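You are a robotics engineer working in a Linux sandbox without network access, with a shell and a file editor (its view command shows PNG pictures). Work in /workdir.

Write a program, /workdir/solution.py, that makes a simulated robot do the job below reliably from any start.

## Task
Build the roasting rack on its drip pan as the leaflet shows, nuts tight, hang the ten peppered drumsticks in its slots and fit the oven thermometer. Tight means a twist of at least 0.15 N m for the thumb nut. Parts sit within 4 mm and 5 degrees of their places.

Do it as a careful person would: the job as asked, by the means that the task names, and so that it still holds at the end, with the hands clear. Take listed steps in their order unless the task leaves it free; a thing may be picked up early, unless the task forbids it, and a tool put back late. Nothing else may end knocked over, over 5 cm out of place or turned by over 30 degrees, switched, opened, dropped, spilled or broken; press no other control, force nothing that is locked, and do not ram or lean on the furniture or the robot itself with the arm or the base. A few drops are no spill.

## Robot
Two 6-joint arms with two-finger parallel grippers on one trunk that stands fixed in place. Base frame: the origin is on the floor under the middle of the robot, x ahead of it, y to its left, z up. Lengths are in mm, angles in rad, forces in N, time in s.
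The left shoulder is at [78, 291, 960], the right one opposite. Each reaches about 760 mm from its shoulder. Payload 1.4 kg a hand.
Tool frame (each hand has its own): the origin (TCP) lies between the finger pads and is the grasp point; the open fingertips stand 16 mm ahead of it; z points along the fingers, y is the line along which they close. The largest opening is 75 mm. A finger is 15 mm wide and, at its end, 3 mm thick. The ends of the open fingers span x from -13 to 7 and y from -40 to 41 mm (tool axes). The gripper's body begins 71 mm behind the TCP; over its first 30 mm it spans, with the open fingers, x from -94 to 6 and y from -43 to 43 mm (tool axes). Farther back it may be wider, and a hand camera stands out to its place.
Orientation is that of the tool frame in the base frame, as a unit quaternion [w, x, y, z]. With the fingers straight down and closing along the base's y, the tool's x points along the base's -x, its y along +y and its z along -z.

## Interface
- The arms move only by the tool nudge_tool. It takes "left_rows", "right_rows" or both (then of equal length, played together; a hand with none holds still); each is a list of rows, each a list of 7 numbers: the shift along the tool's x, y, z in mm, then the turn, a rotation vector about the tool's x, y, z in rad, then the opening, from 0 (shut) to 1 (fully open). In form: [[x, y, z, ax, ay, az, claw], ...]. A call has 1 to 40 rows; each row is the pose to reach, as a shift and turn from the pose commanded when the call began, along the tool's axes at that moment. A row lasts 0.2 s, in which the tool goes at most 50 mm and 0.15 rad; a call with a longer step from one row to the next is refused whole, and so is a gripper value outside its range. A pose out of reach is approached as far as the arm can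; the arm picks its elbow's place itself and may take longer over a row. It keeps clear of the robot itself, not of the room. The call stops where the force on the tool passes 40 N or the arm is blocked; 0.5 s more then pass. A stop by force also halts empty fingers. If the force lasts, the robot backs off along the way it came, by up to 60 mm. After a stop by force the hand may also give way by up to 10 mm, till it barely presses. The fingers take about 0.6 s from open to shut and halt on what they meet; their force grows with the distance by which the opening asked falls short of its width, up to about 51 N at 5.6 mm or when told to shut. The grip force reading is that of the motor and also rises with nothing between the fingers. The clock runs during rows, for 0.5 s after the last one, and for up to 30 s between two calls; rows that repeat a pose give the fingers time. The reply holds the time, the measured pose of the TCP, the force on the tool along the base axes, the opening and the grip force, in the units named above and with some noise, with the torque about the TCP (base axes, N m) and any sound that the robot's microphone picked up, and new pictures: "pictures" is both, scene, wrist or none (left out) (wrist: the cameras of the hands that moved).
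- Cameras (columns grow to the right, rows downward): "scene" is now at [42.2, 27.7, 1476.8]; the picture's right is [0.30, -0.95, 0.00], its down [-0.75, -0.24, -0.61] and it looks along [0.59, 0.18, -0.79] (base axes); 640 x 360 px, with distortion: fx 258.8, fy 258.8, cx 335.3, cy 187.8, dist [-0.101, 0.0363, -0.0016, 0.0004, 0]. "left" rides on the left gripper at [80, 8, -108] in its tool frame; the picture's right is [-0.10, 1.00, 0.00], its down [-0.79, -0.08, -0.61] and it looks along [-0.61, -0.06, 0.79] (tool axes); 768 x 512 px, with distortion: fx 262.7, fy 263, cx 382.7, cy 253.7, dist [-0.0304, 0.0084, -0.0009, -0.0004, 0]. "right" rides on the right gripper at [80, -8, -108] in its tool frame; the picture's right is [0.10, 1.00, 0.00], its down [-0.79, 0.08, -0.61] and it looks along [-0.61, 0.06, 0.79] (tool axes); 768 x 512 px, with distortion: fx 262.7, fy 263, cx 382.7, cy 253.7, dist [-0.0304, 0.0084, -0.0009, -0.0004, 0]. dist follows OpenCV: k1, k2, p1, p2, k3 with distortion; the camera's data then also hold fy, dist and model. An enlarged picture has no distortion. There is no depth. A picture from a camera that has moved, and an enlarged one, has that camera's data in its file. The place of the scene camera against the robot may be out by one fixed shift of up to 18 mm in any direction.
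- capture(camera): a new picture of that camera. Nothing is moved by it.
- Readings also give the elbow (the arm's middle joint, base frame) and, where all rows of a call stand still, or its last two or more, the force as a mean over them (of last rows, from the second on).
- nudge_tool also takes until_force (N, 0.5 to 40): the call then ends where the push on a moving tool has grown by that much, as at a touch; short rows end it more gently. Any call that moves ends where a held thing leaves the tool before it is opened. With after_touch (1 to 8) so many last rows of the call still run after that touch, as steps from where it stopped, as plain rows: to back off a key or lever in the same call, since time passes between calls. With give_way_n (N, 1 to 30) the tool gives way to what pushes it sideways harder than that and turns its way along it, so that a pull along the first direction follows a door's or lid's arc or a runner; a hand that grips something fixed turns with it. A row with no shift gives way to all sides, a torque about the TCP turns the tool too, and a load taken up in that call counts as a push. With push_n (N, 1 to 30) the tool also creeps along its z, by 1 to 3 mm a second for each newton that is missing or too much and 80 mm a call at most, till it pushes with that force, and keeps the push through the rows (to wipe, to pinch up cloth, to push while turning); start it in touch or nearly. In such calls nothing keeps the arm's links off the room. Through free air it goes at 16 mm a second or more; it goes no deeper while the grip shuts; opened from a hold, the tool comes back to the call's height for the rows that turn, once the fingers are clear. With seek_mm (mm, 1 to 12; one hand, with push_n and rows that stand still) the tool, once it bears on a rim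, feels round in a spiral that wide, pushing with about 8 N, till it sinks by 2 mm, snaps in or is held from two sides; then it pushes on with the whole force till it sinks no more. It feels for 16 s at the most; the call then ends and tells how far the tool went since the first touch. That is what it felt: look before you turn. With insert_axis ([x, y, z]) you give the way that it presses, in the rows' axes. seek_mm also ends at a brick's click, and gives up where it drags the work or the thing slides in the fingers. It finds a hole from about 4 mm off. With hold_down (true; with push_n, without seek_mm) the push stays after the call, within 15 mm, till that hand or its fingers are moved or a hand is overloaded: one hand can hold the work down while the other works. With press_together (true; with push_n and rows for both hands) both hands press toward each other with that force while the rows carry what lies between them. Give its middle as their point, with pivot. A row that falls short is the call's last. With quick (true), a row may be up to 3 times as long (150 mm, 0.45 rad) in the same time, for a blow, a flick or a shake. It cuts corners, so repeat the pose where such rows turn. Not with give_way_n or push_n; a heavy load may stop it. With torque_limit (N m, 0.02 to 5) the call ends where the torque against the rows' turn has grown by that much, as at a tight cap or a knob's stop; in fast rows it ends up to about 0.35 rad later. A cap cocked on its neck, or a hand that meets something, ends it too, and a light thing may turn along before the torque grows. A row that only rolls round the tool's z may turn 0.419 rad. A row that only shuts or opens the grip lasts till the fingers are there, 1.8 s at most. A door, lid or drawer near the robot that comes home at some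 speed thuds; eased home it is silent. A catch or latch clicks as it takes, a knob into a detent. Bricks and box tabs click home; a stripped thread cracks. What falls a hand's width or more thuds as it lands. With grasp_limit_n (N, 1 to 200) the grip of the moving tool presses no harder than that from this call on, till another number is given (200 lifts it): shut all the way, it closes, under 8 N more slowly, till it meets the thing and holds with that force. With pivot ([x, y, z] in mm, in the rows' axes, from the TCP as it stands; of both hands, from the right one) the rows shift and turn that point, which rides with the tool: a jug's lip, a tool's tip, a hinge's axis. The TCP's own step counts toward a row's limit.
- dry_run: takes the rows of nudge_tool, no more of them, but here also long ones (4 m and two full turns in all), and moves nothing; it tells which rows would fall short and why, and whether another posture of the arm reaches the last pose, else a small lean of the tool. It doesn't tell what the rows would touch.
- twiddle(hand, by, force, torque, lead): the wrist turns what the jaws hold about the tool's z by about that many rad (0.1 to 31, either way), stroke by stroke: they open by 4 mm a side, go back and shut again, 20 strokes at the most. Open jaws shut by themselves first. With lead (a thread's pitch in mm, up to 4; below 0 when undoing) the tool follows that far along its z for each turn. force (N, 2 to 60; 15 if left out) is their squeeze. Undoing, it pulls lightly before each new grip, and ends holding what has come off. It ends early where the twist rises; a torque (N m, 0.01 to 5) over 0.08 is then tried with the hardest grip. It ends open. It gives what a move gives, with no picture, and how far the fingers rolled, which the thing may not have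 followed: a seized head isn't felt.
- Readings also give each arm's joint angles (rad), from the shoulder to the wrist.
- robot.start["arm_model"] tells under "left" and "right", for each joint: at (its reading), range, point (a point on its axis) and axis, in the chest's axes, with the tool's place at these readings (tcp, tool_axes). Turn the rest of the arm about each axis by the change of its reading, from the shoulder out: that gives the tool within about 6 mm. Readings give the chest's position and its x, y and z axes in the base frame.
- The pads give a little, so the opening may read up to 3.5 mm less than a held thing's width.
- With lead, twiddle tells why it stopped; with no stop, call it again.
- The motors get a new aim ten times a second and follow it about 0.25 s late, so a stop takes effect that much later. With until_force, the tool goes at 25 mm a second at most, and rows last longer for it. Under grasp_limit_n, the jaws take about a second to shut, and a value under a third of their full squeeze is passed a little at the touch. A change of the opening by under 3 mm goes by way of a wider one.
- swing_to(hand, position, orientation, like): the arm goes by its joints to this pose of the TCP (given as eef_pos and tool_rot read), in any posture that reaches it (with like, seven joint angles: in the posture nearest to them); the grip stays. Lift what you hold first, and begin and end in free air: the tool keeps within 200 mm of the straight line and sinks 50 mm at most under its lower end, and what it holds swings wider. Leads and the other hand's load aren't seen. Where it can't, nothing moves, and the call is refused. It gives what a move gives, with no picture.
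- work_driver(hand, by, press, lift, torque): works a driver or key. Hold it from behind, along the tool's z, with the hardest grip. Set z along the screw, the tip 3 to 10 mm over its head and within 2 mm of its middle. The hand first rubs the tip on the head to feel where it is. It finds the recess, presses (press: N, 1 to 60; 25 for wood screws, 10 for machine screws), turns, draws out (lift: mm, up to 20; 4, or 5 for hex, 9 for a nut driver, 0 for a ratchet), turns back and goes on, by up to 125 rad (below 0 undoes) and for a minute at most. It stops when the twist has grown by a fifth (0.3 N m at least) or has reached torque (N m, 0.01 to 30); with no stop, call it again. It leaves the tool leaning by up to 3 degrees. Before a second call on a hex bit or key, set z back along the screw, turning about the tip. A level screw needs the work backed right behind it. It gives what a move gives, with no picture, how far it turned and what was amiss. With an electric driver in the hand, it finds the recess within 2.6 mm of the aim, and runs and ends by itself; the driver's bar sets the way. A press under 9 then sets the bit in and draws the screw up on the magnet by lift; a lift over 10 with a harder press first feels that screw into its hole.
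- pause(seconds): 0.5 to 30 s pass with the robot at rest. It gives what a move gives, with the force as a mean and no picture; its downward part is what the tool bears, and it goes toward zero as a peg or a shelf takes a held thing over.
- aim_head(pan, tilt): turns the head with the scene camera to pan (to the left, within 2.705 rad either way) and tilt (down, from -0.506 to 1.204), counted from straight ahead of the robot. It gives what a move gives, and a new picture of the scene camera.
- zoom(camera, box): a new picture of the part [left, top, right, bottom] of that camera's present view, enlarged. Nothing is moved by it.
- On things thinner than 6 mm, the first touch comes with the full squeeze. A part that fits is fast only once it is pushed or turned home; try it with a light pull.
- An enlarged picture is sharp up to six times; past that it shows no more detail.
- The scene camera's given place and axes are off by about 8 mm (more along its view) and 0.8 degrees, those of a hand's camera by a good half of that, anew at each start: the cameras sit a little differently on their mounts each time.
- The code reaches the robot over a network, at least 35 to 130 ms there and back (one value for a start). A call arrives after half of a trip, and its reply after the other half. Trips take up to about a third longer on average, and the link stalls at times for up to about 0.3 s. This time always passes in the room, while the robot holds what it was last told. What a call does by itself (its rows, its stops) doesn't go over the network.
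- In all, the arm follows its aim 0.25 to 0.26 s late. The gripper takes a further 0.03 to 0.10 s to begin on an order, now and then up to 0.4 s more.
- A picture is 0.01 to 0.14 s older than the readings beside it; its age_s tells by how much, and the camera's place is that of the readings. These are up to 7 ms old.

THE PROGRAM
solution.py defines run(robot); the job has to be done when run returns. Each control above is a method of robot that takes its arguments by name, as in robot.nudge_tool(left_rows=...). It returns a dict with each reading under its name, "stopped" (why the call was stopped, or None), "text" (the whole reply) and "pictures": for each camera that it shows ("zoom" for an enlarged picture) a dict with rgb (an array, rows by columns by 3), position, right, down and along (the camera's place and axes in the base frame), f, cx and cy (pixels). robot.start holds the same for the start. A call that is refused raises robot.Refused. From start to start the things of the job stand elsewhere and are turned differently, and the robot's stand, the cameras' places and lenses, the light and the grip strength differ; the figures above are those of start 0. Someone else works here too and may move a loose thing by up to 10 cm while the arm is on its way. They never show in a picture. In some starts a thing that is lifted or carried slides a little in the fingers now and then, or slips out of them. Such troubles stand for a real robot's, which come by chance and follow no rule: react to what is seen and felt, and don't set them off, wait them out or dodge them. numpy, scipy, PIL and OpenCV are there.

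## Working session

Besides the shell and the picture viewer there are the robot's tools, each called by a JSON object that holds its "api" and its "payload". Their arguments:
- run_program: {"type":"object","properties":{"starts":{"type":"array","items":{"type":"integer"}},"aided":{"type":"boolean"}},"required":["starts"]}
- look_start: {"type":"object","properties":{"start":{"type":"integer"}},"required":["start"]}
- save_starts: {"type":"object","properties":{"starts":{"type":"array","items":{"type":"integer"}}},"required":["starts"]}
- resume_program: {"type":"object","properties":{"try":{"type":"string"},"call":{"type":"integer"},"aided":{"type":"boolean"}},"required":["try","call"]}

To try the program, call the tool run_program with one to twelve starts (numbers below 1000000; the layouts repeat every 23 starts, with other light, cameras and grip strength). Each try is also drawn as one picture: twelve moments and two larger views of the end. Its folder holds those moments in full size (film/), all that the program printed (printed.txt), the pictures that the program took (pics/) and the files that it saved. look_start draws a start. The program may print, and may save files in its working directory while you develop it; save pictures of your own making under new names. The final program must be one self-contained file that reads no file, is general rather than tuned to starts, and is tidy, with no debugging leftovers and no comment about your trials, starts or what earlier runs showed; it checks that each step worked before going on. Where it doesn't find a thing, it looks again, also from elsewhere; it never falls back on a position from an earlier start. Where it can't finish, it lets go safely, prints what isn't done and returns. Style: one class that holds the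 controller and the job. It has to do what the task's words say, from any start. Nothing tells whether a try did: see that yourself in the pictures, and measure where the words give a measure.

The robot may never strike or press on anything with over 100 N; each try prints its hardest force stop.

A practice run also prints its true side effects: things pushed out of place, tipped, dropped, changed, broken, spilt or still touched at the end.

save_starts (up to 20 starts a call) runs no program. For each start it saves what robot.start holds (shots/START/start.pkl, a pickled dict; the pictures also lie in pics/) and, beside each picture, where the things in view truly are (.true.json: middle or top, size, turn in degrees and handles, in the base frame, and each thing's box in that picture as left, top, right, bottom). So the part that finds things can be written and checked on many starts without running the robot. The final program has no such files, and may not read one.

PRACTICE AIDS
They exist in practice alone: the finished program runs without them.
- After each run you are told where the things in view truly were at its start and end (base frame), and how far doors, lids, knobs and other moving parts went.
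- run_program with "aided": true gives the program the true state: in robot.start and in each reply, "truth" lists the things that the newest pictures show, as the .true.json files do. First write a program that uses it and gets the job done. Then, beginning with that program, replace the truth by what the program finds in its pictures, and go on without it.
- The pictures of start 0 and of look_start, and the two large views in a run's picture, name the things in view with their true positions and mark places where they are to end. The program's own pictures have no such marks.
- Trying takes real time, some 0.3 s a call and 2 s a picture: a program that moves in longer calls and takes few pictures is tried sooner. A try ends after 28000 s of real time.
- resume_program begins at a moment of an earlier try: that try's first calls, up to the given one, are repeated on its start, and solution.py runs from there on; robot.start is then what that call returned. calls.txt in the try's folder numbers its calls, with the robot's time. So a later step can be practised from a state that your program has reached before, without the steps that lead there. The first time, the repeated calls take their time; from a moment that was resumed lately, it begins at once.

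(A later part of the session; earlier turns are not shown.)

{"api": "run_program", "payload": {"starts": [23,24,27,28,30,31,32,33,35,39,40,41], "aided": true}}

```text
start 23: the program ran to its end; ended at 1618 s after 833 calls; force stops 0; side effects: none; picture: runs/017_start23/film.png
truly, at the start (base frame, mm): rack leg middle [405.0, -205.0, 833.0], turned -90.0 degrees; rack leg middle [405.0, -270.0, 833.0], turned -90.0 degrees; rack leg middle [470.0, -205.0, 833.0], turned -90.0 degrees; rack leg middle [470.0, -270.0, 833.0], turned -90.0 degrees; slotted plate middle [440.0, 495.0, 777.0], turned -90.0 degrees; chicken drumstick middle [299.0, 331.0, 766.0], turned 94.0 degrees; chicken drumstick middle [374.0, 331.0, 766.0], turned 87.0 degrees; chicken drumstick middle [438.0, 331.0, 766.0], turned 92.0 degrees; chicken drumstick middle [512.0, 331.0, 766.0], turned 86.0 degrees; chicken drumstick middle [575.0, 331.0, 766.0], turned 93.0 degrees; chicken drumstick middle [300.0, -71.0, 766.0], turned -92.0 degrees; chicken drumstick middle [374.0, -71.0, 766.0], turned -86.0 degrees; chicken drumstick middle [437.0, -71.0, 766.0], turned -93.0 degrees; chicken drumstick middle [512.0, -71.0, 766.0], turned -87.0 degrees; chicken drumstick middle [575.0, -71.0, 766.0], turned -94.0 degrees; oven thermometer middle [635.0, -287.0, 784.0], turned -63.0 degrees
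truly, at the end (base frame, mm): rack leg middle [583.0, 174.0, 837.0], turned 0.0 degrees; rack leg middle [297.0, 174.0, 837.0], turned 0.0 degrees; rack leg middle [297.0, 84.0, 837.0], turned -3.0 degrees; rack leg middle [584.0, 84.0, 837.0], turned 90.0 degrees; slotted plate middle [441.0, 128.0, 919.0], turned -90.0 degrees; chicken drumstick middle [495.0, 172.0, 858.0], turned -82.0 degrees; chicken drumstick middle [427.0, 198.0, 859.0], turned -92.0 degrees; chicken drumstick middle [548.0, 172.0, 858.0], turned -45.0 degrees; chicken drumstick middle [442.0, 169.0, 858.0], turned -90.0 degrees; chicken drumstick middle [379.0, 277.0, 769.0], turned 69.0 degrees; chicken drumstick middle [300.0, -72.0, 766.0], turned -92.0 degrees; chicken drumstick middle [374.0, -72.0, 766.0], turned -86.0 degrees; chicken drumstick middle [437.0, -72.0, 766.0], turned -93.0 degrees; chicken drumstick middle [512.0, -72.0, 766.0], turned -87.0 degrees; chicken drumstick middle [575.0, -72.0, 766.0], turned -94.0 degrees; oven thermometer middle [441.0, 129.0, 908.0], turned -35.0 degrees

start 24: the program ran to its end; ended at 1661 s after 809 calls; force stops 0; side effects: none; picture: runs/017_start24/film.png
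truly, at the start (base frame, mm): rack leg middle [405.0, -305.0, 833.0], turned -90.0 degrees; rack leg middle [405.0, -370.0, 833.0], turned -90.0 degrees; rack leg middle [470.0, -305.0, 833.0], turned -90.0 degrees; rack leg middle [470.0, -370.0, 833.0], turned -90.0 degrees; slotted plate middle [440.0, 395.0, 777.0], turned -90.0 degrees; chicken drumstick middle [298.0, 231.0, 766.0], turned 94.0 degrees; chicken drumstick middle [373.0, 231.0, 766.0], turned 87.0 degrees; chicken drumstick middle [438.0, 231.0, 766.0], turned 92.0 degrees; chicken drumstick middle [512.0, 231.0, 766.0], turned 86.0 degrees; chicken drumstick middle [575.0, 231.0, 766.0], turned 93.0 degrees; chicken drumstick middle [300.0, -171.0, 766.0], turned -92.0 degrees; chicken drumstick middle [374.0, -171.0, 766.0], turned -86.0 degrees; chicken drumstick middle [438.0, -171.0, 766.0], turned -93.0 degrees; chicken drumstick middle [512.0, -171.0, 766.0], turned -87.0 degrees; chicken drumstick middle [575.0, -171.0, 766.0], turned -94.0 degrees; oven thermometer middle [609.0, -346.0, 762.0], turned 93.0 degrees
truly, at the end (base frame, mm): rack leg middle [585.0, -33.0, 837.0], turned -91.0 degrees; rack leg middle [299.0, -32.0, 837.0], turned 0.0 degrees; rack leg middle [586.0, 57.0, 837.0], turned 86.0 degrees; rack leg middle [300.0, 58.0, 837.0], turned -1.0 degrees; slotted plate middle [442.0, 13.0, 919.0], turned -90.0 degrees; chicken drumstick middle [497.0, 59.0, 858.0], turned -89.0 degrees; chicken drumstick middle [550.0, 58.0, 858.0], turned -36.0 degrees; chicken drumstick middle [444.0, 50.0, 859.0], turned -91.0 degrees; chicken drumstick middle [451.0, 83.0, 858.0], turned -89.0 degrees; chicken drumstick middle [565.0, 194.0, 767.0], turned 29.0 degrees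; chicken drumstick middle [300.0, -172.0, 766.0], turned -92.0 degrees; chicken drumstick middle [375.0, -172.0, 766.0], turned -86.0 degrees; chicken drumstick middle [437.0, -172.0, 766.0], turned -93.0 degrees; chicken drumstick middle [512.0, -172.0, 766.0], turned -87.0 degrees; chicken drumstick middle [575.0, -172.0, 766.0], turned -94.0 degrees; oven thermometer middle [309.0, 196.0, 762.0], turned 144.0 degrees

start 27: the program ran to its end; ended at 362 s after 184 calls; force stops 0; side effects: none; picture: runs/017_start27/film.png
truly, at the start (base frame, mm): rack leg middle [405.0, -255.0, 833.0], turned -90.0 degrees; rack leg middle [405.0, -320.0, 833.0], turned -90.0 degrees; rack leg middle [470.0, -255.0, 833.0], turned -90.0 degrees; rack leg middle [470.0, -320.0, 833.0], turned -90.0 degrees; slotted plate middle [440.0, 445.0, 777.0], turned -90.0 degrees; chicken drumstick middle [298.0, 281.0, 766.0], turned 94.0 degrees; chicken drumstick middle [373.0, 281.0, 766.0], turned 87.0 degrees; chicken drumstick middle [438.0, 281.0, 766.0], turned 92.0 degrees; chicken drumstick middle [512.0, 281.0, 766.0], turned 86.0 degrees; chicken drumstick middle [575.0, 281.0, 766.0], turned 93.0 degrees; chicken drumstick middle [300.0, -121.0, 766.0], turned -92.0 degrees; chicken drumstick middle [374.0, -121.0, 766.0], turned -86.0 degrees; chicken drumstick middle [437.0, -121.0, 766.0], turned -93.0 degrees; chicken drumstick middle [512.0, -121.0, 766.0], turned -87.0 degrees; chicken drumstick middle [575.0, -121.0, 766.0], turned -94.0 degrees; oven thermometer middle [530.0, -255.0, 772.0], turned -51.0 degrees
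truly, at the end (base frame, mm): rack leg middle [583.0, 35.0, 837.0], turned 90.0 degrees; rack leg middle [583.0, 126.0, 837.0], turned 90.0 degrees; rack leg middle [297.0, 125.0, 837.0], turned -1.0 degrees; rack leg middle [461.0, -312.0, 833.0], turned -90.0 degrees; slotted plate middle [440.0, 445.0, 777.0], turned -90.0 degrees; chicken drumstick middle [298.0, 281.0, 766.0], turned 94.0 degrees; chicken drumstick middle [373.0, 281.0, 766.0], turned 87.0 degrees; chicken drumstick middle [438.0, 281.0, 766.0], turned 92.0 degrees; chicken drumstick middle [512.0, 281.0, 766.0], turned 86.0 degrees; chicken drumstick middle [575.0, 281.0, 766.0], turned 93.0 degrees; chicken drumstick middle [300.0, -121.0, 766.0], turned -92.0 degrees; chicken drumstick middle [374.0, -121.0, 766.0], turned -86.0 degrees; chicken drumstick middle [437.0, -121.0, 766.0], turned -93.0 degrees; chicken drumstick middle [512.0, -121.0, 766.0], turned -87.0 degrees; chicken drumstick middle [575.0, -121.0, 766.0], turned -94.0 degrees; oven thermometer middle [527.0, -252.0, 772.0], turned -51.0 degrees
ext_move(kind, goal)
  File "solution.py", line 1596, in next_move
    return self.clearing_move(parts)
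           ~~~~~~~~~~~~~~~~~~^^^^^^^
  File "solution.py", line 1610, in clearing_move
    raise Trouble("no %s is within reach" % blocked[0].kind.name)
<run_path>.Trouble: no leg is within reach

start 28: the program ran to its end; ended at 1654 s after 856 calls; force stops 0; side effects: none; picture: runs/017_start28/film.png
truly, at the start (base frame, mm): rack leg middle [455.0, -205.0, 833.0], turned -90.0 degrees; rack leg middle [455.0, -270.0, 833.0], turned -90.0 degrees; rack leg middle [520.0, -205.0, 833.0], turned -90.0 degrees; rack leg middle [520.0, -270.0, 833.0], turned -90.0 degrees; slotted plate middle [490.0, 495.0, 777.0], turned -90.0 degrees; chicken drumstick middle [349.0, 331.0, 766.0], turned 94.0 degrees; chicken drumstick middle [424.0, 331.0, 766.0], turned 87.0 degrees; chicken drumstick middle [488.0, 331.0, 766.0], turned 92.0 degrees; chicken drumstick middle [562.0, 331.0, 766.0], turned 86.0 degrees; chicken drumstick middle [625.0, 331.0, 766.0], turned 93.0 degrees; chicken drumstick middle [350.0, -71.0, 766.0], turned -92.0 degrees; chicken drumstick middle [424.0, -71.0, 766.0], turned -86.0 degrees; chicken drumstick middle [487.0, -71.0, 766.0], turned -93.0 degrees; chicken drumstick middle [562.0, -71.0, 766.0], turned -87.0 degrees; chicken drumstick middle [625.0, -71.0, 766.0], turned -94.0 degrees; oven thermometer middle [289.0, -444.0, 780.0], turned 160.0 degrees
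truly, at the end (base frame, mm): rack leg middle [633.0, 85.0, 837.0], turned 90.0 degrees; rack leg middle [633.0, 175.0, 837.0], turned 90.0 degrees; rack leg middle [347.0, 175.0, 837.0], turned 0.0 degrees; rack leg middle [347.0, 85.0, 837.0], turned 0.0 degrees; slotted plate middle [489.0, 130.0, 919.0], turned -90.0 degrees; chicken drumstick middle [597.0, 174.0, 858.0], turned -15.0 degrees; chicken drumstick middle [490.0, 175.0, 858.0], turned -75.0 degrees; chicken drumstick middle [543.0, 173.0, 858.0], turned -58.0 degrees; chicken drumstick middle [435.0, 172.0, 858.0], turned 72.0 degrees; chicken drumstick middle [382.0, 172.0, 858.0], turned 72.0 degrees; chicken drumstick middle [595.0, 87.0, 858.0], turned 52.0 degrees; chicken drumstick middle [424.0, -72.0, 766.0], turned -86.0 degrees; chicken drumstick middle [487.0, -72.0, 766.0], turned -93.0 degrees; chicken drumstick middle [562.0, -72.0, 766.0], turned -87.0 degrees; chicken drumstick middle [625.0, -72.0, 766.0], turned -94.0 degrees; oven thermometer middle [489.0, 129.0, 908.0], turned 146.0 degrees
d, goal), goal, "scene", self.rack_view())
    ~~~~~~~~~~~~^^^^^^^^^^^^^^^^^^^^^^^^^^^^^^^^^^^^^^^^^^^^^^^^^^^^^^^^^^^^
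  File "solution.py", line 1500, in confirm
    raise Trouble("a %s sits %.1f mm off its place" % (kind.name, miss(fit)))
<run_path>.Trouble: a drumstick sits 3.2 mm off its place

start 30: the program ran to its end; ended at 1532 s after 790 calls; force stops 0; side effects: none; picture: runs/017_start30/film.png
truly, at the start (base frame, mm): rack leg middle [355.0, -205.0, 833.0], turned -90.0 degrees; rack leg middle [355.0, -270.0, 833.0], turned -90.0 degrees; rack leg middle [420.0, -205.0, 833.0], turned -90.0 degrees; rack leg middle [420.0, -270.0, 833.0], turned -90.0 degrees; slotted plate middle [390.0, 495.0, 777.0], turned -90.0 degrees; chicken drumstick middle [248.0, 331.0, 766.0], turned 94.0 degrees; chicken drumstick middle [323.0, 331.0, 766.0], turned 87.0 degrees; chicken drumstick middle [388.0, 331.0, 766.0], turned 92.0 degrees; chicken drumstick middle [462.0, 331.0, 766.0], turned 86.0 degrees; chicken drumstick middle [525.0, 331.0, 766.0], turned 93.0 degrees; chicken drumstick middle [250.0, -71.0, 766.0], turned -92.0 degrees; chicken drumstick middle [324.0, -71.0, 766.0], turned -86.0 degrees; chicken drumstick middle [387.0, -71.0, 766.0], turned -93.0 degrees; chicken drumstick middle [462.0, -71.0, 766.0], turned -87.0 degrees; chicken drumstick middle [525.0, -71.0, 766.0], turned -94.0 degrees; oven thermometer middle [269.0, -222.0, 772.0], turned 85.0 degrees
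truly, at the end (base frame, mm): rack leg middle [536.0, 166.0, 837.0], turned -2.0 degrees; rack leg middle [250.0, 174.0, 837.0], turned -2.0 degrees; rack leg middle [248.0, 84.0, 837.0], turned -2.0 degrees; rack leg middle [534.0, 76.0, 837.0], turned 88.0 degrees; slotted plate middle [393.0, 123.0, 919.0], turned -92.0 degrees; chicken drumstick middle [532.0, 237.0, 774.0], turned -125.0 degrees; chicken drumstick middle [486.0, 194.0, 859.0], turned -44.0 degrees; chicken drumstick middle [421.0, 138.0, 772.0], turned -50.0 degrees; chicken drumstick middle [464.0, 333.0, 766.0], turned 82.0 degrees; chicken drumstick middle [505.0, 161.0, 858.0], turned 36.0 degrees; chicken drumstick middle [250.0, -72.0, 766.0], turned -92.0 degrees; chicken drumstick middle [325.0, -72.0, 766.0], turned -86.0 degrees; chicken drumstick middle [387.0, -72.0, 766.0], turned -93.0 degrees; chicken drumstick middle [462.0, -72.0, 766.0], turned -87.0 degrees; chicken drumstick middle [525.0, -72.0, 766.0], turned -94.0 degrees; oven thermometer middle [394.0, 124.0, 908.0], turned 140.0 degrees

start 31: the program ran to its end; ended at 750 s after 425 calls; force stops 0; side effects: rs plate is still touched; picture: runs/017_start31/film.png
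truly, at the start (base frame, mm): rack leg middle [455.0, -305.0, 833.0], turned -90.0 degrees; rack leg middle [455.0, -370.0, 833.0], turned -90.0 degrees; rack leg middle [520.0, -305.0, 833.0], turned -90.0 degrees; rack leg middle [520.0, -370.0, 833.0], turned -90.0 degrees; slotted plate middle [490.0, 395.0, 777.0], turned -90.0 degrees; chicken drumstick middle [349.0, 231.0, 766.0], turned 94.0 degrees; chicken drumstick middle [424.0, 231.0, 766.0], turned 87.0 degrees; chicken drumstick middle [488.0, 231.0, 766.0], turned 92.0 degrees; chicken drumstick middle [562.0, 231.0, 766.0], turned 86.0 degrees; chicken drumstick middle [625.0, 231.0, 766.0], turned 93.0 degrees; chicken drumstick middle [350.0, -171.0, 766.0], turned -92.0 degrees; chicken drumstick middle [424.0, -171.0, 766.0], turned -86.0 degrees; chicken drumstick middle [487.0, -171.0, 766.0], turned -93.0 degrees; chicken drumstick middle [562.0, -171.0, 766.0], turned -87.0 degrees; chicken drumstick middle [625.0, -171.0, 766.0], turned -94.0 degrees; oven thermometer middle [669.0, -457.0, 780.0], turned -22.0 degrees
truly, at the end (base frame, mm): rack leg middle [632.0, 76.0, 837.0], turned -1.0 degrees; rack leg middle [629.0, -14.0, 837.0], turned -91.0 degrees; rack leg middle [346.0, 82.0, 837.0], turned -1.0 degrees; rack leg middle [344.0, -7.0, 837.0], turned -91.0 degrees; slotted plate middle [490.0, 32.0, 942.0], turned -90.0 degrees; chicken drumstick middle [349.0, 231.0, 766.0], turned 94.0 degrees; chicken drumstick middle [424.0, 231.0, 766.0], turned 87.0 degrees; chicken drumstick middle [488.0, 231.0, 766.0], turned 92.0 degrees; chicken drumstick middle [562.0, 231.0, 766.0], turned 86.0 degrees; chicken drumstick middle [625.0, 231.0, 766.0], turned 93.0 degrees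; chicken drumstick middle [350.0, -171.0, 766.0], turned -92.0 degrees; chicken drumstick middle [424.0, -171.0, 766.0], turned -86.0 degrees; chicken drumstick middle [487.0, -171.0, 766.0], turned -93.0 degrees; chicken drumstick middle [562.0, -171.0, 766.0], turned -87.0 degrees; chicken drumstick middle [625.0, -171.0, 766.0], turned -94.0 degrees; oven thermometer middle [669.0, -457.0, 780.0], turned -22.0 degrees

start 32: the program ran to its end; ended at 752 s after 364 calls; force stops 0; side effects: rs leg2 is still touched; picture: runs/017_start32/film.png
truly, at the start (base frame, mm): rack leg middle [455.0, -305.0, 833.0], turned -90.0 degrees; rack leg middle [455.0, -370.0, 833.0], turned -90.0 degrees; rack leg middle [520.0, -305.0, 833.0], turned -90.0 degrees; rack leg middle [520.0, -370.0, 833.0], turned -90.0 degrees; slotted plate middle [490.0, 395.0, 777.0], turned -90.0 degrees; chicken drumstick middle [349.0, 231.0, 766.0], turned 94.0 degrees; chicken drumstick middle [424.0, 231.0, 766.0], turned 87.0 degrees; chicken drumstick middle [488.0, 231.0, 766.0], turned 92.0 degrees; chicken drumstick middle [562.0, 231.0, 766.0], turned 86.0 degrees; chicken drumstick middle [625.0, 231.0, 766.0], turned 93.0 degrees; chicken drumstick middle [350.0, -171.0, 766.0], turned -92.0 degrees; chicken drumstick middle [424.0, -171.0, 766.0], turned -86.0 degrees; chicken drumstick middle [487.0, -171.0, 766.0], turned -93.0 degrees; chicken drumstick middle [562.0, -171.0, 766.0], turned -87.0 degrees; chicken drumstick middle [625.0, -171.0, 766.0], turned -94.0 degrees; thumb nut middle [491.0, -467.0, 747.0], turned -109.0 degrees
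truly, at the end (base frame, mm): rack leg middle [633.0, 75.0, 837.0], turned 0.0 degrees; rack leg middle [455.0, -370.0, 833.0], turned -90.0 degrees; rack leg middle [517.0, -303.0, 862.0], turned -92.0 degrees; rack leg middle [520.0, -370.0, 833.0], turned -90.0 degrees; slotted plate middle [490.0, 395.0, 777.0], turned -90.0 degrees; chicken drumstick middle [349.0, 231.0, 766.0], turned 94.0 degrees; chicken drumstick middle [424.0, 231.0, 766.0], turned 87.0 degrees; chicken drumstick middle [488.0, 231.0, 766.0], turned 92.0 degrees; chicken drumstick middle [562.0, 231.0, 766.0], turned 86.0 degrees; chicken drumstick middle [625.0, 231.0, 766.0], turned 93.0 degrees; chicken drumstick middle [350.0, -171.0, 766.0], turned -92.0 degrees; chicken drumstick middle [424.0, -171.0, 766.0], turned -86.0 degrees; chicken drumstick middle [487.0, -171.0, 766.0], turned -93.0 degrees; chicken drumstick middle [562.0, -171.0, 766.0], turned -87.0 degrees; chicken drumstick middle [625.0, -171.0, 766.0], turned -94.0 degrees; oven thermometer middle [657.0, -372.0, 758.0], turned -72.0 degrees

start 33: the program ran to its end; ended at 1596 s after 856 calls; force stops 0; side effects: none; picture: runs/017_start33/film.png
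truly, at the start (base frame, mm): rack leg middle [455.0, -355.0, 833.0], turned -90.0 degrees; rack leg middle [455.0, -420.0, 833.0], turned -90.0 degrees; rack leg middle [520.0, -355.0, 833.0], turned -90.0 degrees; rack leg middle [520.0, -420.0, 833.0], turned -90.0 degrees; slotted plate middle [490.0, 345.0, 777.0], turned -90.0 degrees; chicken drumstick middle [349.0, 181.0, 766.0], turned 94.0 degrees; chicken drumstick middle [423.0, 181.0, 766.0], turned 87.0 degrees; chicken drumstick middle [488.0, 181.0, 766.0], turned 92.0 degrees; chicken drumstick middle [562.0, 181.0, 766.0], turned 86.0 degrees; chicken drumstick middle [625.0, 181.0, 766.0], turned 93.0 degrees; chicken drumstick middle [350.0, -221.0, 766.0], turned -92.0 degrees; chicken drumstick middle [424.0, -221.0, 766.0], turned -86.0 degrees; chicken drumstick middle [488.0, -221.0, 766.0], turned -93.0 degrees; chicken drumstick middle [562.0, -221.0, 766.0], turned -87.0 degrees; chicken drumstick middle [625.0, -221.0, 766.0], turned -94.0 degrees; oven thermometer middle [782.0, -469.0, 780.0], turned 154.0 degrees
truly, at the end (base frame, mm): rack leg middle [634.0, 26.0, 837.0], turned -90.0 degrees; rack leg middle [347.0, -65.0, 837.0], turned -94.0 degrees; rack leg middle [633.0, -65.0, 837.0], turned -90.0 degrees; rack leg middle [347.0, 25.0, 837.0], turned 0.0 degrees; slotted plate middle [490.0, -19.0, 919.0], turned -90.0 degrees; chicken drumstick middle [595.0, 25.0, 858.0], turned -37.0 degrees; chicken drumstick middle [543.0, 28.0, 858.0], turned -73.0 degrees; chicken drumstick middle [491.0, 26.0, 858.0], turned -83.0 degrees; chicken drumstick middle [436.0, 28.0, 858.0], turned -95.0 degrees; chicken drumstick middle [381.0, 27.0, 858.0], turned 71.0 degrees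; chicken drumstick middle [598.0, -64.0, 858.0], turned 61.0 degrees; chicken drumstick middle [491.0, -68.0, 858.0], turned 90.0 degrees; chicken drumstick middle [543.0, -66.0, 858.0], turned 65.0 degrees; chicken drumstick middle [562.0, -222.0, 766.0], turned -87.0 degrees; chicken drumstick middle [625.0, -221.0, 766.0], turned -94.0 degrees; oven thermometer middle [491.0, -20.0, 908.0], turned -81.0 degrees
d, goal), goal, "scene", self.rack_view())
    ~~~~~~~~~~~~^^^^^^^^^^^^^^^^^^^^^^^^^^^^^^^^^^^^^^^^^^^^^^^^^^^^^^^^^^^^
  File "solution.py", line 1500, in confirm
    raise Trouble("a %s sits %.1f mm off its place" % (kind.name, miss(fit)))
<run_path>.Trouble: a drumstick sits 3.7 mm off its place

start 35: the program ran to its end; ended at 1514 s after 826 calls; force stops 0; side effects: none; picture: runs/017_start35/film.png
truly, at the start (base frame, mm): rack leg middle [455.0, -405.0, 833.0], turned -90.0 degrees; rack leg middle [455.0, -470.0, 833.0], turned -90.0 degrees; rack leg middle [520.0, -470.0, 833.0], turned -90.0 degrees; slotted plate middle [490.0, 295.0, 777.0], turned -90.0 degrees; chicken drumstick middle [349.0, 131.0, 766.0], turned 94.0 degrees; chicken drumstick middle [424.0, 131.0, 766.0], turned 87.0 degrees; chicken drumstick middle [488.0, 131.0, 766.0], turned 92.0 degrees; chicken drumstick middle [562.0, 131.0, 766.0], turned 86.0 degrees; chicken drumstick middle [625.0, 131.0, 766.0], turned 93.0 degrees; chicken drumstick middle [350.0, -271.0, 766.0], turned -92.0 degrees; chicken drumstick middle [424.0, -271.0, 766.0], turned -86.0 degrees; chicken drumstick middle [487.0, -271.0, 766.0], turned -93.0 degrees; chicken drumstick middle [562.0, -271.0, 766.0], turned -87.0 degrees; chicken drumstick middle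 [625.0, -271.0, 766.0], turned -94.0 degrees; oven thermometer middle [326.0, -383.0, 772.0], turned 160.0 degrees; thumb nut middle [483.0, -523.0, 750.0], turned 147.0 degrees
truly, at the end (base frame, mm): rack leg middle [634.0, -26.0, 837.0], turned -90.0 degrees; rack leg middle [348.0, -26.0, 837.0], turned -90.0 degrees; rack leg middle [634.0, -116.0, 837.0], turned -90.0 degrees; rack leg middle [347.0, -116.0, 837.0], turned -94.0 degrees; slotted plate middle [492.0, -72.0, 919.0], turned -90.0 degrees; chicken drumstick middle [599.0, -25.0, 858.0], turned -61.0 degrees; chicken drumstick middle [653.0, 42.0, 769.0], turned -92.0 degrees; chicken drumstick middle [555.0, 1.0, 776.0], turned 31.0 degrees; chicken drumstick middle [492.0, -23.0, 858.0], turned -67.0 degrees; chicken drumstick middle [625.0, 132.0, 766.0], turned 93.0 degrees; chicken drumstick middle [350.0, -272.0, 766.0], turned -92.0 degrees; chicken drumstick middle [419.0, -273.0, 767.0], turned -21.0 degrees; chicken drumstick middle [478.0, -250.0, 766.0], turned -112.0 degrees; chicken drumstick middle [562.0, -272.0, 766.0], turned -87.0 degrees; chicken drumstick middle [625.0, -272.0, 766.0], turned -94.0 degrees; oven thermometer middle [492.0, -71.0, 908.0], turned 169.0 degrees

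start 39: the program ran to its end; ended at 1439 s after 780 calls; force stops 0; side effects: none; picture: runs/017_start39/film.png
truly, at the start (base frame, mm): rack leg middle [455.0, -355.0, 833.0], turned -90.0 degrees; rack leg middle [455.0, -420.0, 833.0], turned -90.0 degrees; rack leg middle [520.0, -355.0, 833.0], turned -90.0 degrees; rack leg middle [520.0, -420.0, 833.0], turned -90.0 degrees; slotted plate middle [490.0, 345.0, 777.0], turned -90.0 degrees; chicken drumstick middle [349.0, 181.0, 766.0], turned 94.0 degrees; chicken drumstick middle [424.0, 181.0, 766.0], turned 87.0 degrees; chicken drumstick middle [488.0, 181.0, 766.0], turned 92.0 degrees; chicken drumstick middle [562.0, 181.0, 766.0], turned 86.0 degrees; chicken drumstick middle [625.0, 181.0, 766.0], turned 93.0 degrees; chicken drumstick middle [350.0, -221.0, 766.0], turned -92.0 degrees; chicken drumstick middle [424.0, -221.0, 766.0], turned -86.0 degrees; chicken drumstick middle [487.0, -221.0, 766.0], turned -93.0 degrees; chicken drumstick middle [562.0, -221.0, 766.0], turned -87.0 degrees; chicken drumstick middle [625.0, -221.0, 766.0], turned -94.0 degrees; oven thermometer middle [766.0, -437.0, 752.0], turned -114.0 degrees
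truly, at the end (base frame, mm): rack leg middle [632.0, 25.0, 837.0], turned -1.0 degrees; rack leg middle [346.0, -64.0, 837.0], turned -93.0 degrees; rack leg middle [632.0, -65.0, 837.0], turned -90.0 degrees; rack leg middle [347.0, 26.0, 837.0], turned 0.0 degrees; slotted plate middle [490.0, -19.0, 919.0], turned -90.0 degrees; chicken drumstick middle [598.0, 25.0, 858.0], turned -38.0 degrees; chicken drumstick middle [545.0, 26.0, 858.0], turned -74.0 degrees; chicken drumstick middle [490.0, 23.0, 858.0], turned -81.0 degrees; chicken drumstick middle [436.0, 24.0, 858.0], turned -90.0 degrees; chicken drumstick middle [384.0, 27.0, 858.0], turned 72.0 degrees; chicken drumstick middle [598.0, -64.0, 858.0], turned 55.0 degrees; chicken drumstick middle [543.0, -66.0, 858.0], turned 61.0 degrees; chicken drumstick middle [490.0, -66.0, 858.0], turned 83.0 degrees; chicken drumstick middle [562.0, -222.0, 766.0], turned -87.0 degrees; chicken drumstick middle [624.0, -222.0, 766.0], turned -94.0 degrees; oven thermometer middle [766.0, -437.0, 752.0], turned -114.0 degrees

start 40: the program ran to its end; ended at 1612 s after 831 calls; force stops 0; side effects: none; picture: runs/017_start40/film.png
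truly, at the start (base frame, mm): rack leg middle [455.0, -305.0, 833.0], turned -90.0 degrees; rack leg middle [455.0, -370.0, 833.0], turned -90.0 degrees; rack leg middle [520.0, -305.0, 833.0], turned -90.0 degrees; rack leg middle [520.0, -370.0, 833.0], turned -90.0 degrees; slotted plate middle [490.0, 395.0, 777.0], turned -90.0 degrees; chicken drumstick middle [349.0, 231.0, 766.0], turned 94.0 degrees; chicken drumstick middle [424.0, 231.0, 766.0], turned 87.0 degrees; chicken drumstick middle [488.0, 231.0, 766.0], turned 92.0 degrees; chicken drumstick middle [562.0, 231.0, 766.0], turned 86.0 degrees; chicken drumstick middle [625.0, 231.0, 766.0], turned 93.0 degrees; chicken drumstick middle [350.0, -171.0, 766.0], turned -92.0 degrees; chicken drumstick middle [424.0, -171.0, 766.0], turned -86.0 degrees; chicken drumstick middle [487.0, -171.0, 766.0], turned -93.0 degrees; chicken drumstick middle [562.0, -171.0, 766.0], turned -87.0 degrees; chicken drumstick middle [625.0, -171.0, 766.0], turned -94.0 degrees; oven thermometer middle [683.0, -329.0, 784.0], turned 145.0 degrees
truly, at the end (base frame, mm): rack leg middle [634.0, -23.0, 837.0], turned -89.0 degrees; rack leg middle [348.0, -28.0, 837.0], turned 1.0 degrees; rack leg middle [632.0, 67.0, 837.0], turned 91.0 degrees; rack leg middle [346.0, 62.0, 837.0], turned 1.0 degrees; slotted plate middle [490.0, 19.0, 919.0], turned -89.0 degrees; chicken drumstick middle [598.0, 65.0, 858.0], turned -36.0 degrees; chicken drumstick middle [544.0, 63.0, 858.0], turned -58.0 degrees; chicken drumstick middle [487.0, 58.0, 858.0], turned -91.0 degrees; chicken drumstick middle [495.0, 90.0, 858.0], turned -92.0 degrees; chicken drumstick middle [412.0, 153.0, 772.0], turned 71.0 degrees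; chicken drumstick middle [350.0, -172.0, 766.0], turned -92.0 degrees; chicken drumstick middle [424.0, -172.0, 766.0], turned -86.0 degrees; chicken drumstick middle [487.0, -172.0, 766.0], turned -93.0 degrees; chicken drumstick middle [562.0, -172.0, 766.0], turned -87.0 degrees; chicken drumstick middle [625.0, -172.0, 766.0], turned -94.0 degrees; oven thermometer middle [492.0, 19.0, 908.0], turned -114.0 degrees

start 41: the program ran to its end; ended at 390 s after 205 calls; force stops 0; side effects: none; picture: runs/017_start41/film.png
truly, at the start (base frame, mm): rack leg middle [355.0, -255.0, 833.0], turned -90.0 degrees; rack leg middle [355.0, -320.0, 833.0], turned -90.0 degrees; rack leg middle [420.0, -255.0, 833.0], turned -90.0 degrees; rack leg middle [420.0, -320.0, 833.0], turned -90.0 degrees; slotted plate middle [390.0, 445.0, 777.0], turned -90.0 degrees; chicken drumstick middle [249.0, 281.0, 766.0], turned 94.0 degrees; chicken drumstick middle [324.0, 281.0, 766.0], turned 87.0 degrees; chicken drumstick middle [388.0, 281.0, 766.0], turned 92.0 degrees; chicken drumstick middle [462.0, 281.0, 766.0], turned 86.0 degrees; chicken drumstick middle [525.0, 281.0, 766.0], turned 93.0 degrees; chicken drumstick middle [250.0, -121.0, 766.0], turned -92.0 degrees; chicken drumstick middle [324.0, -121.0, 766.0], turned -86.0 degrees; chicken drumstick middle [387.0, -121.0, 766.0], turned -93.0 degrees; chicken drumstick middle [462.0, -121.0, 766.0], turned -87.0 degrees; chicken drumstick middle [525.0, -121.0, 766.0], turned -94.0 degrees; oven thermometer middle [606.0, -130.0, 762.0], turned 46.0 degrees
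truly, at the end (base frame, mm): rack leg middle [361.0, -265.0, 833.0], turned -90.0 degrees; rack leg middle [533.0, 125.0, 837.0], turned 90.0 degrees; rack leg middle [533.0, 35.0, 837.0], turned -90.0 degrees; rack leg middle [247.0, 125.0, 837.0], turned -1.0 degrees; slotted plate middle [390.0, 445.0, 777.0], turned -90.0 degrees; chicken drumstick middle [249.0, 281.0, 766.0], turned 94.0 degrees; chicken drumstick middle [324.0, 281.0, 766.0], turned 87.0 degrees; chicken drumstick middle [388.0, 281.0, 766.0], turned 92.0 degrees; chicken drumstick middle [462.0, 281.0, 766.0], turned 86.0 degrees; chicken drumstick middle [525.0, 281.0, 766.0], turned 93.0 degrees; chicken drumstick middle [250.0, -121.0, 766.0], turned -92.0 degrees; chicken drumstick middle [324.0, -121.0, 766.0], turned -86.0 degrees; chicken drumstick middle [387.0, -121.0, 766.0], turned -93.0 degrees; chicken drumstick middle [462.0, -121.0, 766.0], turned -87.0 degrees; chicken drumstick middle [525.0, -121.0, 766.0], turned -94.0 degrees; oven thermometer middle [306.0, -457.0, 762.0], turned 61.0 degrees
ext_move(kind, goal)
  File "solution.py", line 1596, in next_move
    return self.clearing_move(parts)
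           ~~~~~~~~~~~~~~~~~~^^^^^^^
  File "solution.py", line 1610, in clearing_move
    raise Trouble("no %s is within reach" % blocked[0].kind.name)
<run_path>.Trouble: no leg is within reach
```

```bash
cd /workdir/runs; grep -v "pick " /tmp/m_all.txt | grep -v "crank\|strokes" | cut -c1-150; for s in 23 24 27 28 30 31 32 33 35 39 40 41; do echo "== $s"; grep -h "layout\|RECOVER\|PHASE\|CHECKPOINT\|END\|TIME UP" 017_start$s/log.txt | cut -c1-170 | sed "s/<run_path>.Trouble: //; s/'insist', 'fit', //; s/'fit', //g"; done
```

```text
0 (440, 130)
The rack is built, with its nuts tight, the drumsticks hung and the thermometer fitted.
   sim 1075s calls 432 pics 215 cpu 49s {'leg': 5, 'plate': 1, 'nut': 5, 'drumstick': 10, 'thermometer': 2}
1 (440, 30)
   [1014s] RECOVER load.Trouble: no free way for the right arm ['insist', 'fit', 'push_in', 'bring', 'set_down', 'travel', 'route']
   [1040s] RECOVER load.Trouble: no free way for the right arm ['insist', 'fit', 'push_in', 'bring', 'set_down', 'travel', 'route']
   [1066s] RECOVER load.Trouble: no free way for the right arm ['insist', 'fit', 'push_in', 'bring', 'set_down', 'travel', 'route']
   [1092s] RECOVER load.Trouble: no free way for the right arm ['insist', 'fit', 'push_in', 'bring', 'set_down', 'travel', 'route']
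   [1118s] RECOVER load.Trouble: no free way for the right arm ['insist', 'fit', 'push_in', 'bring', 'set_down', 'travel', 'route']
   [1144s] RECOVER load.Trouble: no free way for the right arm ['insist', 'fit', 'push_in', 'bring', 'set_down', 'travel', 'route']
   [1170s] RECOVER load.Trouble: no free way for the right arm ['insist', 'fit', 'push_in', 'bring', 'set_down', 'travel', 'route']
The rack is built, with its nuts tight, the drumsticks hung and the thermometer fitted.
   sim 1257s calls 506 pics 229 cpu 430s {'leg': 5, 'plate': 1, 'nut': 5, 'drumstick': 10, 'thermometer': 9}
2 (440, 130)
The rack is built, with its nuts tight, the drumsticks hung and the thermometer fitted.
   sim 1129s calls 454 pics 221 cpu 68s {'leg': 5, 'plate': 1, 'nut': 7, 'drumstick': 10, 'thermometer': 2}
3 (440, 30)
The rack is built, with its nuts tight, the drumsticks hung and the thermometer fitted.
   sim 1030s calls 410 pics 209 cpu 24s {'leg': 5, 'plate': 1, 'nut': 4, 'drumstick': 10, 'thermometer': 1}
4 (440, 80)
   [618s] RECOVER load.Trouble: no nut is within reach ['insist', 'fit', 'push_in', 'bring', 'next_move', 'clearing_move']
   [618s] RECOVER load.Trouble: no nut is within reach ['insist', 'fit', 'push_in', 'bring', 'next_move', 'clearing_move']
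   [618s] RECOVER load.Trouble: no nut is within reach ['insist', 'fit', 'push_in', 'bring', 'next_move', 'clearing_move']
   [618s] RECOVER load.Trouble: no nut is within reach ['insist', 'fit', 'push_in', 'bring', 'next_move', 'clearing_move']
   [618s] RECOVER load.Trouble: no nut is within reach ['insist', 'fit', 'push_in', 'bring', 'next_move', 'clearing_move']
   [618s] RECOVER load.Trouble: no nut is within reach ['insist', 'fit', 'push_in', 'bring', 'next_move', 'clearing_move']
   [618s] RECOVER load.Trouble: no nut is within reach ['insist', 'fit', 'push_in', 'bring', 'next_move', 'clearing_move']
   [618s] RECOVER load.Trouble: no nut is within reach ['insist', 'fit', 'push_in', 'bring', 'next_move', 'clearing_move']
Stopped, since no nut is within reach. Not done: 1 nut, 10 drumstick, 1 thermometer.
   sim 618s calls 259 pics 93 cpu 25s {'leg': 6, 'plate': 1, 'nut': 5}
5 (490, 130)
The rack is built, with its nuts tight, the drumsticks hung and the thermometer fitted.
   sim 1148s calls 458 pics 223 cpu 64s {'leg': 6, 'plate': 1, 'nut': 6, 'drumstick': 10, 'thermometer': 2}
6 (390, 30)
   [991s] RECOVER load.Trouble: no free way for the right arm ['insist', 'fit', 'push_in', 'bring', 'set_down', 'travel', 'route']
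   [1019s] RECOVER load.Trouble: no free way for the right arm ['insist', 'fit', 'push_in', 'bring', 'set_down', 'travel', 'route']
   [1046s] RECOVER load.Trouble: no free way for the right arm ['insist', 'fit', 'push_in', 'bring', 'set_down', 'travel', 'route']
   [1074s] RECOVER load.Trouble: no free way for the right arm ['insist', 'fit', 'push_in', 'bring', 'set_down', 'travel', 'route']
   [1102s] RECOVER load.Trouble: no free way for the right arm ['insist', 'fit', 'push_in', 'bring', 'set_down', 'travel', 'route']
The rack is built, with its nuts tight, the drumsticks hung and the thermometer fitted.
   sim 1193s calls 477 pics 222 cpu 163s {'leg': 5, 'plate': 1, 'nut': 4, 'drumstick': 10, 'thermometer': 7}
7 (390, 130)
The rack is built, with its nuts tight, the drumsticks hung and the thermometer fitted.
   sim 1095s calls 443 pics 218 cpu 60s {'leg': 5, 'plate': 1, 'nut': 6, 'thermometer': 2, 'drumstick': 10}
8 (490, 30)
The rack is built, with its nuts tight, the drumsticks hung and the thermometer fitted.
   sim 1094s calls 442 pics 218 cpu 95s {'leg': 5, 'plate': 1, 'nut': 6, 'drumstick': 10, 'thermometer': 2}
9 (490, 30)
The rack is built, with its nuts tight, the drumsticks hung and the thermometer fitted.
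   sim 1071s calls 431 pics 215 cpu 51s {'leg': 5, 'plate': 1, 'nut': 5, 'drumstick': 10, 'thermometer': 2}
11 (490, -20)
The rack is built, with its nuts tight, the drumsticks hung and the thermometer fitted.
   sim 1041s calls 419 pics 212 cpu 31s {'leg': 5, 'plate': 1, 'nut': 5, 'drumstick': 10, 'thermometer': 1}
12 (490, -70)
The rack is built, with its nuts tight, the drumsticks hung and the thermometer fitted.
   sim 978s calls 402 pics 207 cpu 32s {'leg': 4, 'plate': 1, 'nut': 4, 'drumstick': 10, 'thermometer': 2}
13 (490, 30)
The rack is built, with its nuts tight, the drumsticks hung and the thermometer fitted.
   sim 1073s calls 433 pics 215 cpu 64s {'leg': 5, 'plate': 1, 'nut': 5, 'drumstick': 10, 'thermometer': 2}
14 (440, -20)
   [546s] RECOVER load.Trouble: no nut is within reach ['insist', 'fit', 'push_in', 'bring', 'next_move', 'clearing_move']
   [550s] RECOVER load.Trouble: no nut is within reach ['insist', 'fit', 'push_in', 'bring', 'next_move', 'clearing_move']
   [550s] RECOVER load.Trouble: no nut is within reach ['insist', 'fit', 'push_in', 'bring', 'next_move', 'clearing_move']
   [550s] RECOVER load.Trouble: no nut is within reach ['insist', 'fit', 'push_in', 'bring', 'next_move', 'clearing_move']
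   [550s] RECOVER load.Trouble: no nut is within reach ['insist', 'fit', 'push_in', 'bring', 'next_move', 'clearing_move']
   [550s] RECOVER load.Trouble: no nut is within reach ['insist', 'fit', 'push_in', 'bring', 'next_move', 'clearing_move']
   [550s] RECOVER load.Trouble: no nut is within reach ['insist', 'fit', 'push_in', 'bring', 'next_move', 'clearing_move']
   [550s] RECOVER load.Trouble: no nut is within reach ['insist', 'fit', 'push_in', 'bring', 'next_move', 'clearing_move']
Stopped, since no nut is within reach. Not done: 1 nut, 10 drumstick, 1 thermometer.
   sim 550s calls 232 pics 85 cpu 10s {'leg': 5, 'plate': 1, 'nut': 3, 'thermometer': 1}
15 (490, -70)
The rack is built, with its nuts tight, the drumsticks hung and the thermometer fitted.
   sim 1039s calls 423 pics 213 cpu 52s {'leg': 4, 'plate': 1, 'nut': 6, 'drumstick': 10, 'thermometer': 2}
17 (490, 30)
The rack is built, with its nuts tight, the drumsticks hung and the thermometer fitted.
   sim 1123s calls 452 pics 221 cpu 79s {'leg': 5, 'plate': 1, 'nut': 7, 'drumstick': 10, 'thermometer': 2}
18 (390, 80)
The rack is built, with its nuts tight, the drumsticks hung and the thermometer fitted.
   sim 1082s calls 432 pics 215 cpu 49s {'leg': 5, 'plate': 1, 'nut': 5, 'drumstick': 10, 'thermometer': 2}
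19 (490, -20)
The rack is built, with its nuts tight, the drumsticks hung and the thermometer fitted.
   sim 1065s calls 430 pics 215 cpu 47s {'leg': 5, 'plate': 1, 'nut': 6, 'drumstick': 10, 'thermometer': 1}
== 23
[0 0s] layout 0
[208 407s] CHECKPOINT plate 208
[520 1008s] PHASE TIME UP nuts
[568 1104s] RECOVER a drumstick sits 3.1 mm off its place ['hang_drumstick', 'confirm']
[605 1173s] RECOVER a drumstick sits 4.2 mm off its place ['hang_drumstick', 'confirm']
[609 1183s] RECOVER a drumstick is no longer where it was ['hang_drumstick', 'bring', 'pick_up', 'pick_up', 'close_look', 'clo
[648 1257s] RECOVER a drumstick sits 4.1 mm off its place ['hang_drumstick', 'confirm']
[685 1318s] RECOVER a drumstick sits 21.4 mm off its place ['hang_drumstick', 'confirm']
[702 1344s] RECOVER a drumstick is no longer where it was ['hang_drumstick', 'bring', 'pick_up', 'pick_up', 'close_look', 'clo
[743 1428s] RECOVER a drumstick sits 4.2 mm off its place ['hang_drumstick', 'confirm']
[745 1433s] PHASE TIME UP hung
[811 1598s] CHECKPOINT all 811
[833 1618s] END real 3978 cpu 235
== 24
[0 0s] layout 1
[197 380s] CHECKPOINT plate 197
[505 982s] PHASE TIME UP nuts
[533 1040s] RECOVER a drumstick sits 3.1 mm off its place ['hang_drumstick', 'confirm']
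[597 1164s] RECOVER a drumstick sits 4.6 mm off its place ['hang_drumstick', 'confirm']
[602 1176s] RECOVER a drumstick is no longer where it was ['hang_drumstick', 'bring', 'pick_up', 'pick_up', 'close_look', 'clo
[639 1253s] RECOVER a drumstick sits 3.4 mm off its place ['hang_drumstick', 'confirm']
[678 1327s] RECOVER a drumstick sits 4.1 mm off its place ['hang_drumstick', 'confirm']
[692 1352s] RECOVER a drumstick is no longer where it was ['hang_drumstick', 'bring', 'pick_up', 'pick_up', 'close_look', 'clo
[718 1408s] PHASE TIME UP hung
[728 1444s] RECOVER the mat has been moved ['push_in', 'bring', 'pick_up', 'pick_up', 'close_look', 'close_look', 'look', 'loo
[739 1484s] RECOVER no free way for the right arm ['push_in', 'bring', 'set_down', 'travel', 'route']
[754 1532s] RECOVER no free way for the right arm ['push_in', 'bring', 'set_down', 'travel', 'route']
[786 1627s] PHASE TIME UP all
[809 1660s] END real 3830 cpu 260
== 27
[0 0s] layout 4
[174 353s] RECOVER a leg is no longer where it was ['push_in', 'bring', 'pick_up', 'pick_up', 'close_look', 'close_look']
[184 361s] RECOVER no leg is within reach ['push_in', 'bring', 'next_move', 'clearing_move']
[184 361s] RECOVER no leg is within reach ['push_in', 'bring', 'next_move', 'clearing_move']
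[184 361s] RECOVER no leg is within reach ['push_in', 'bring', 'next_move', 'clearing_move']
[184 361s] RECOVER no leg is within reach ['push_in', 'bring', 'next_move', 'clearing_move']
[184 361s] RECOVER no leg is within reach ['push_in', 'bring', 'next_move', 'clearing_move']
[184 361s] RECOVER no leg is within reach ['push_in', 'bring', 'next_move', 'clearing_move']
[184 361s] RECOVER no leg is within reach ['push_in', 'bring', 'next_move', 'clearing_move']
[184 361s] END real 1069 cpu 68
== 28
[0 0s] layout 5
[126 254s] RECOVER a pose is out of the left arm's reach ['push_in', 'mate', 'glide', 'travel']
[261 495s] CHECKPOINT plate 261
[556 1050s] PHASE TIME UP nuts
[585 1109s] RECOVER a drumstick sits 2.9 mm off its place ['hang_drumstick', 'confirm']
[627 1189s] RECOVER a drumstick sits 2.9 mm off its place ['hang_drumstick', 'confirm']
[686 1304s] RECOVER a drumstick sits 4.5 mm off its place ['hang_drumstick', 'confirm']
[751 1442s] RECOVER a drumstick sits 5.7 mm off its place ['hang_drumstick', 'confirm']
[769 1482s] PHASE TIME UP hung
[825 1627s] CHECKPOINT all 825
[856 1654s] END real 3960 cpu 188
== 30
[0 0s] layout 7
[320 638s] CHECKPOINT plate 320
[528 1051s] PHASE TIME UP nuts
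[556 1105s] RECOVER a drumstick sits 2.9 mm off its place ['hang_drumstick', 'confirm']
[560 1113s] RECOVER a drumstick is no longer where it was ['hang_drumstick', 'bring', 'pick_up', 'pick_up', 'close_look', 'clo
[598 1185s] RECOVER a drumstick sits 5.9 mm off its place ['hang_drumstick', 'confirm']
[614 1209s] RECOVER a drumstick is no longer where it was ['hang_drumstick', 'bring', 'pick_up', 'pick_up', 'close_look', 'clo
[653 1284s] RECOVER a drumstick sits 4.5 mm off its place ['hang_drumstick', 'confirm']
[669 1308s] RECOVER a drumstick is no longer where it was ['hang_drumstick', 'bring', 'pick_up', 'pick_up', 'close_look', 'clo
[691 1352s] RECOVER the fingers shut to 0.0 mm on a drumstick ['hang_drumstick', 'bring', 'pick_up', 'pick_up']
[732 1426s] RECOVER a drumstick sits 5.6 mm off its place ['hang_drumstick', 'confirm']
[732 1426s] PHASE FAILED hung a drumstick sits 5.6 mm off its place
[780 1520s] CHECKPOINT all 780
[790 1531s] END real 3645 cpu 229
== 31
[0 0s] layout 8
[356 637s] RECOVER a plate sits 15.2 mm off its place ['fit_plate', 'confirm']
[402 708s] RECOVER a plate sits 4.7 mm off its place ['fit_plate', 'confirm']
[425 750s] TIME UP
[425 750s] END real 2002 cpu 75
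== 32
[0 0s] layout 8
[274 573s] RECOVER a leg does not go into its place ['push_in', 'mate']
[364 752s] TIME UP
[364 752s] END real 1944 cpu 65
== 33
[0 0s] layout 10
[57 123s] RECOVER a pose is out of the right arm's reach ['push_in', 'mate', 'glide', 'travel']
[212 387s] CHECKPOINT plate 212
[520 947s] RECOVER a nut is not in its place ['push_in', 'confirm']
[549 986s] RECOVER the fingers shut to 0.0 mm on a nut ['push_in', 'bring', 'pick_up', 'pick_up']
[551 988s] PHASE TIME UP nuts
[694 1277s] RECOVER a drumstick sits 2.9 mm off its place ['hang_drumstick', 'confirm']
[754 1384s] RECOVER a drumstick sits 3.5 mm off its place ['hang_drumstick', 'confirm']
[758 1393s] RECOVER a drumstick is no longer where it was ['hang_drumstick', 'bring', 'pick_up', 'pick_up', 'close_look', 'clo
[772 1418s] PHASE TIME UP hung
[817 1536s] RECOVER a thermometer sits 8.8 mm off its place ['push_in', 'confirm']
[843 1580s] CHECKPOINT all 843
[856 1596s] END real 3830 cpu 218
== 35
[0 0s] layout 12
[196 355s] CHECKPOINT plate 196
[526 955s] PHASE TIME UP nuts
[583 1069s] RECOVER a drumstick sits 4.2 mm off its place ['hang_drumstick', 'confirm']
[587 1078s] RECOVER a drumstick is no longer where it was ['hang_drumstick', 'bring', 'pick_up', 'pick_up', 'close_look', 'clo
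[626 1147s] RECOVER a drumstick sits 4.5 mm off its place ['hang_drumstick', 'confirm']
[718 1300s] RECOVER no free way for the right arm ['hang_drumstick', 'glide', 'travel', 'route']
[732 1337s] RECOVER no free way for the right arm ['hang_drumstick', 'glide', 'travel', 'route']
[746 1373s] RECOVER no free way for the right arm ['hang_drumstick', 'glide', 'travel', 'route']
[754 1397s] PHASE TIME UP hung
[804 1493s] CHECKPOINT all 804
[826 1514s] END real 3615 cpu 205
== 39
[0 0s] layout 16
[192 344s] CHECKPOINT plate 192
[513 947s] PHASE TIME UP nuts
[541 1003s] RECOVER a drumstick sits 2.9 mm off its place ['hang_drumstick', 'confirm']
[624 1150s] RECOVER a drumstick sits 3.1 mm off its place ['hang_drumstick', 'confirm']
[739 1374s] RECOVER a drumstick sits 2.8 mm off its place ['hang_drumstick', 'confirm']
[740 1380s] PHASE TIME UP hung
[745 1404s] RECOVER no thermometer is within reach ['push_in', 'bring', 'next_move', 'clearing_move']
[746 1412s] RECOVER no thermometer is within reach ['push_in', 'bring', 'next_move', 'clearing_move']
[746 1412s] RECOVER no thermometer is within reach ['push_in', 'bring', 'next_move', 'clearing_move']
[746 1412s] RECOVER no thermometer is within reach ['push_in', 'bring', 'next_move', 'clearing_move']
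[746 1412s] RECOVER no thermometer is within reach ['push_in', 'bring', 'next_move', 'clearing_move']
[746 1412s] RECOVER no thermometer is within reach ['push_in', 'bring', 'next_move', 'clearing_move']
[746 1412s] RECOVER no thermometer is within reach ['push_in', 'bring', 'next_move', 'clearing_move']
[746 1412s] RECOVER no thermometer is within reach ['push_in', 'bring', 'next_move', 'clearing_move']
[746 1412s] PHASE FAILED all no thermometer is within reach
[780 1439s] END real 3465 cpu 192
== 40
[0 0s] layout 17
[210 392s] CHECKPOINT plate 210
[509 993s] PHASE TIME UP nuts
[534 1040s] RECOVER a drumstick sits 4.7 mm off its place ['hang_drumstick', 'confirm']
[573 1109s] RECOVER a drumstick sits 4.5 mm off its place ['hang_drumstick', 'confirm']
[611 1178s] RECOVER a drumstick sits 10.1 mm off its place ['hang_drumstick', 'confirm']
[615 1188s] RECOVER a drumstick is no longer where it was ['hang_drumstick', 'bring', 'pick_up', 'pick_up', 'close_look', 'clo
[650 1255s] RECOVER a drumstick sits 4.4 mm off its place ['hang_drumstick', 'confirm']
[680 1306s] RECOVER a drumstick sits 4.1 mm off its place ['hang_drumstick', 'confirm']
[693 1327s] RECOVER a drumstick is no longer where it was ['hang_drumstick', 'bring', 'pick_up', 'pick_up', 'close_look', 'clo
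[732 1409s] RECOVER a drumstick sits 11.1 mm off its place ['hang_drumstick', 'confirm']
[742 1428s] PHASE TIME UP hung
[803 1566s] CHECKPOINT all 803
[831 1612s] END real 3992 cpu 235
== 41
[0 0s] layout 18
[50 112s] RECOVER the fingers shut to 0.0 mm on a leg ['push_in', 'bring', 'pick_up', 'pick_up']
[63 140s] RECOVER a leg is no longer where it was ['push_in', 'bring', 'pick_up', 'pick_up', 'close_look', 'close_look']
[204 387s] RECOVER no leg is within reach ['push_in', 'bring', 'next_move', 'clearing_move']
[205 390s] RECOVER no leg is within reach ['push_in', 'bring', 'next_move', 'clearing_move']
[205 390s] RECOVER no leg is within reach ['push_in', 'bring', 'next_move', 'clearing_move']
[205 390s] RECOVER no leg is within reach ['push_in', 'bring', 'next_move', 'clearing_move']
[205 390s] RECOVER no leg is within reach ['push_in', 'bring', 'next_move', 'clearing_move']
[205 390s] RECOVER no leg is within reach ['push_in', 'bring', 'next_move', 'clearing_move']
[205 390s] RECOVER no leg is within reach ['push_in', 'bring', 'next_move', 'clearing_move']
[205 390s] RECOVER no leg is within reach ['push_in', 'bring', 'next_move', 'clearing_move']
[205 390s] END real 1207 cpu 78
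```

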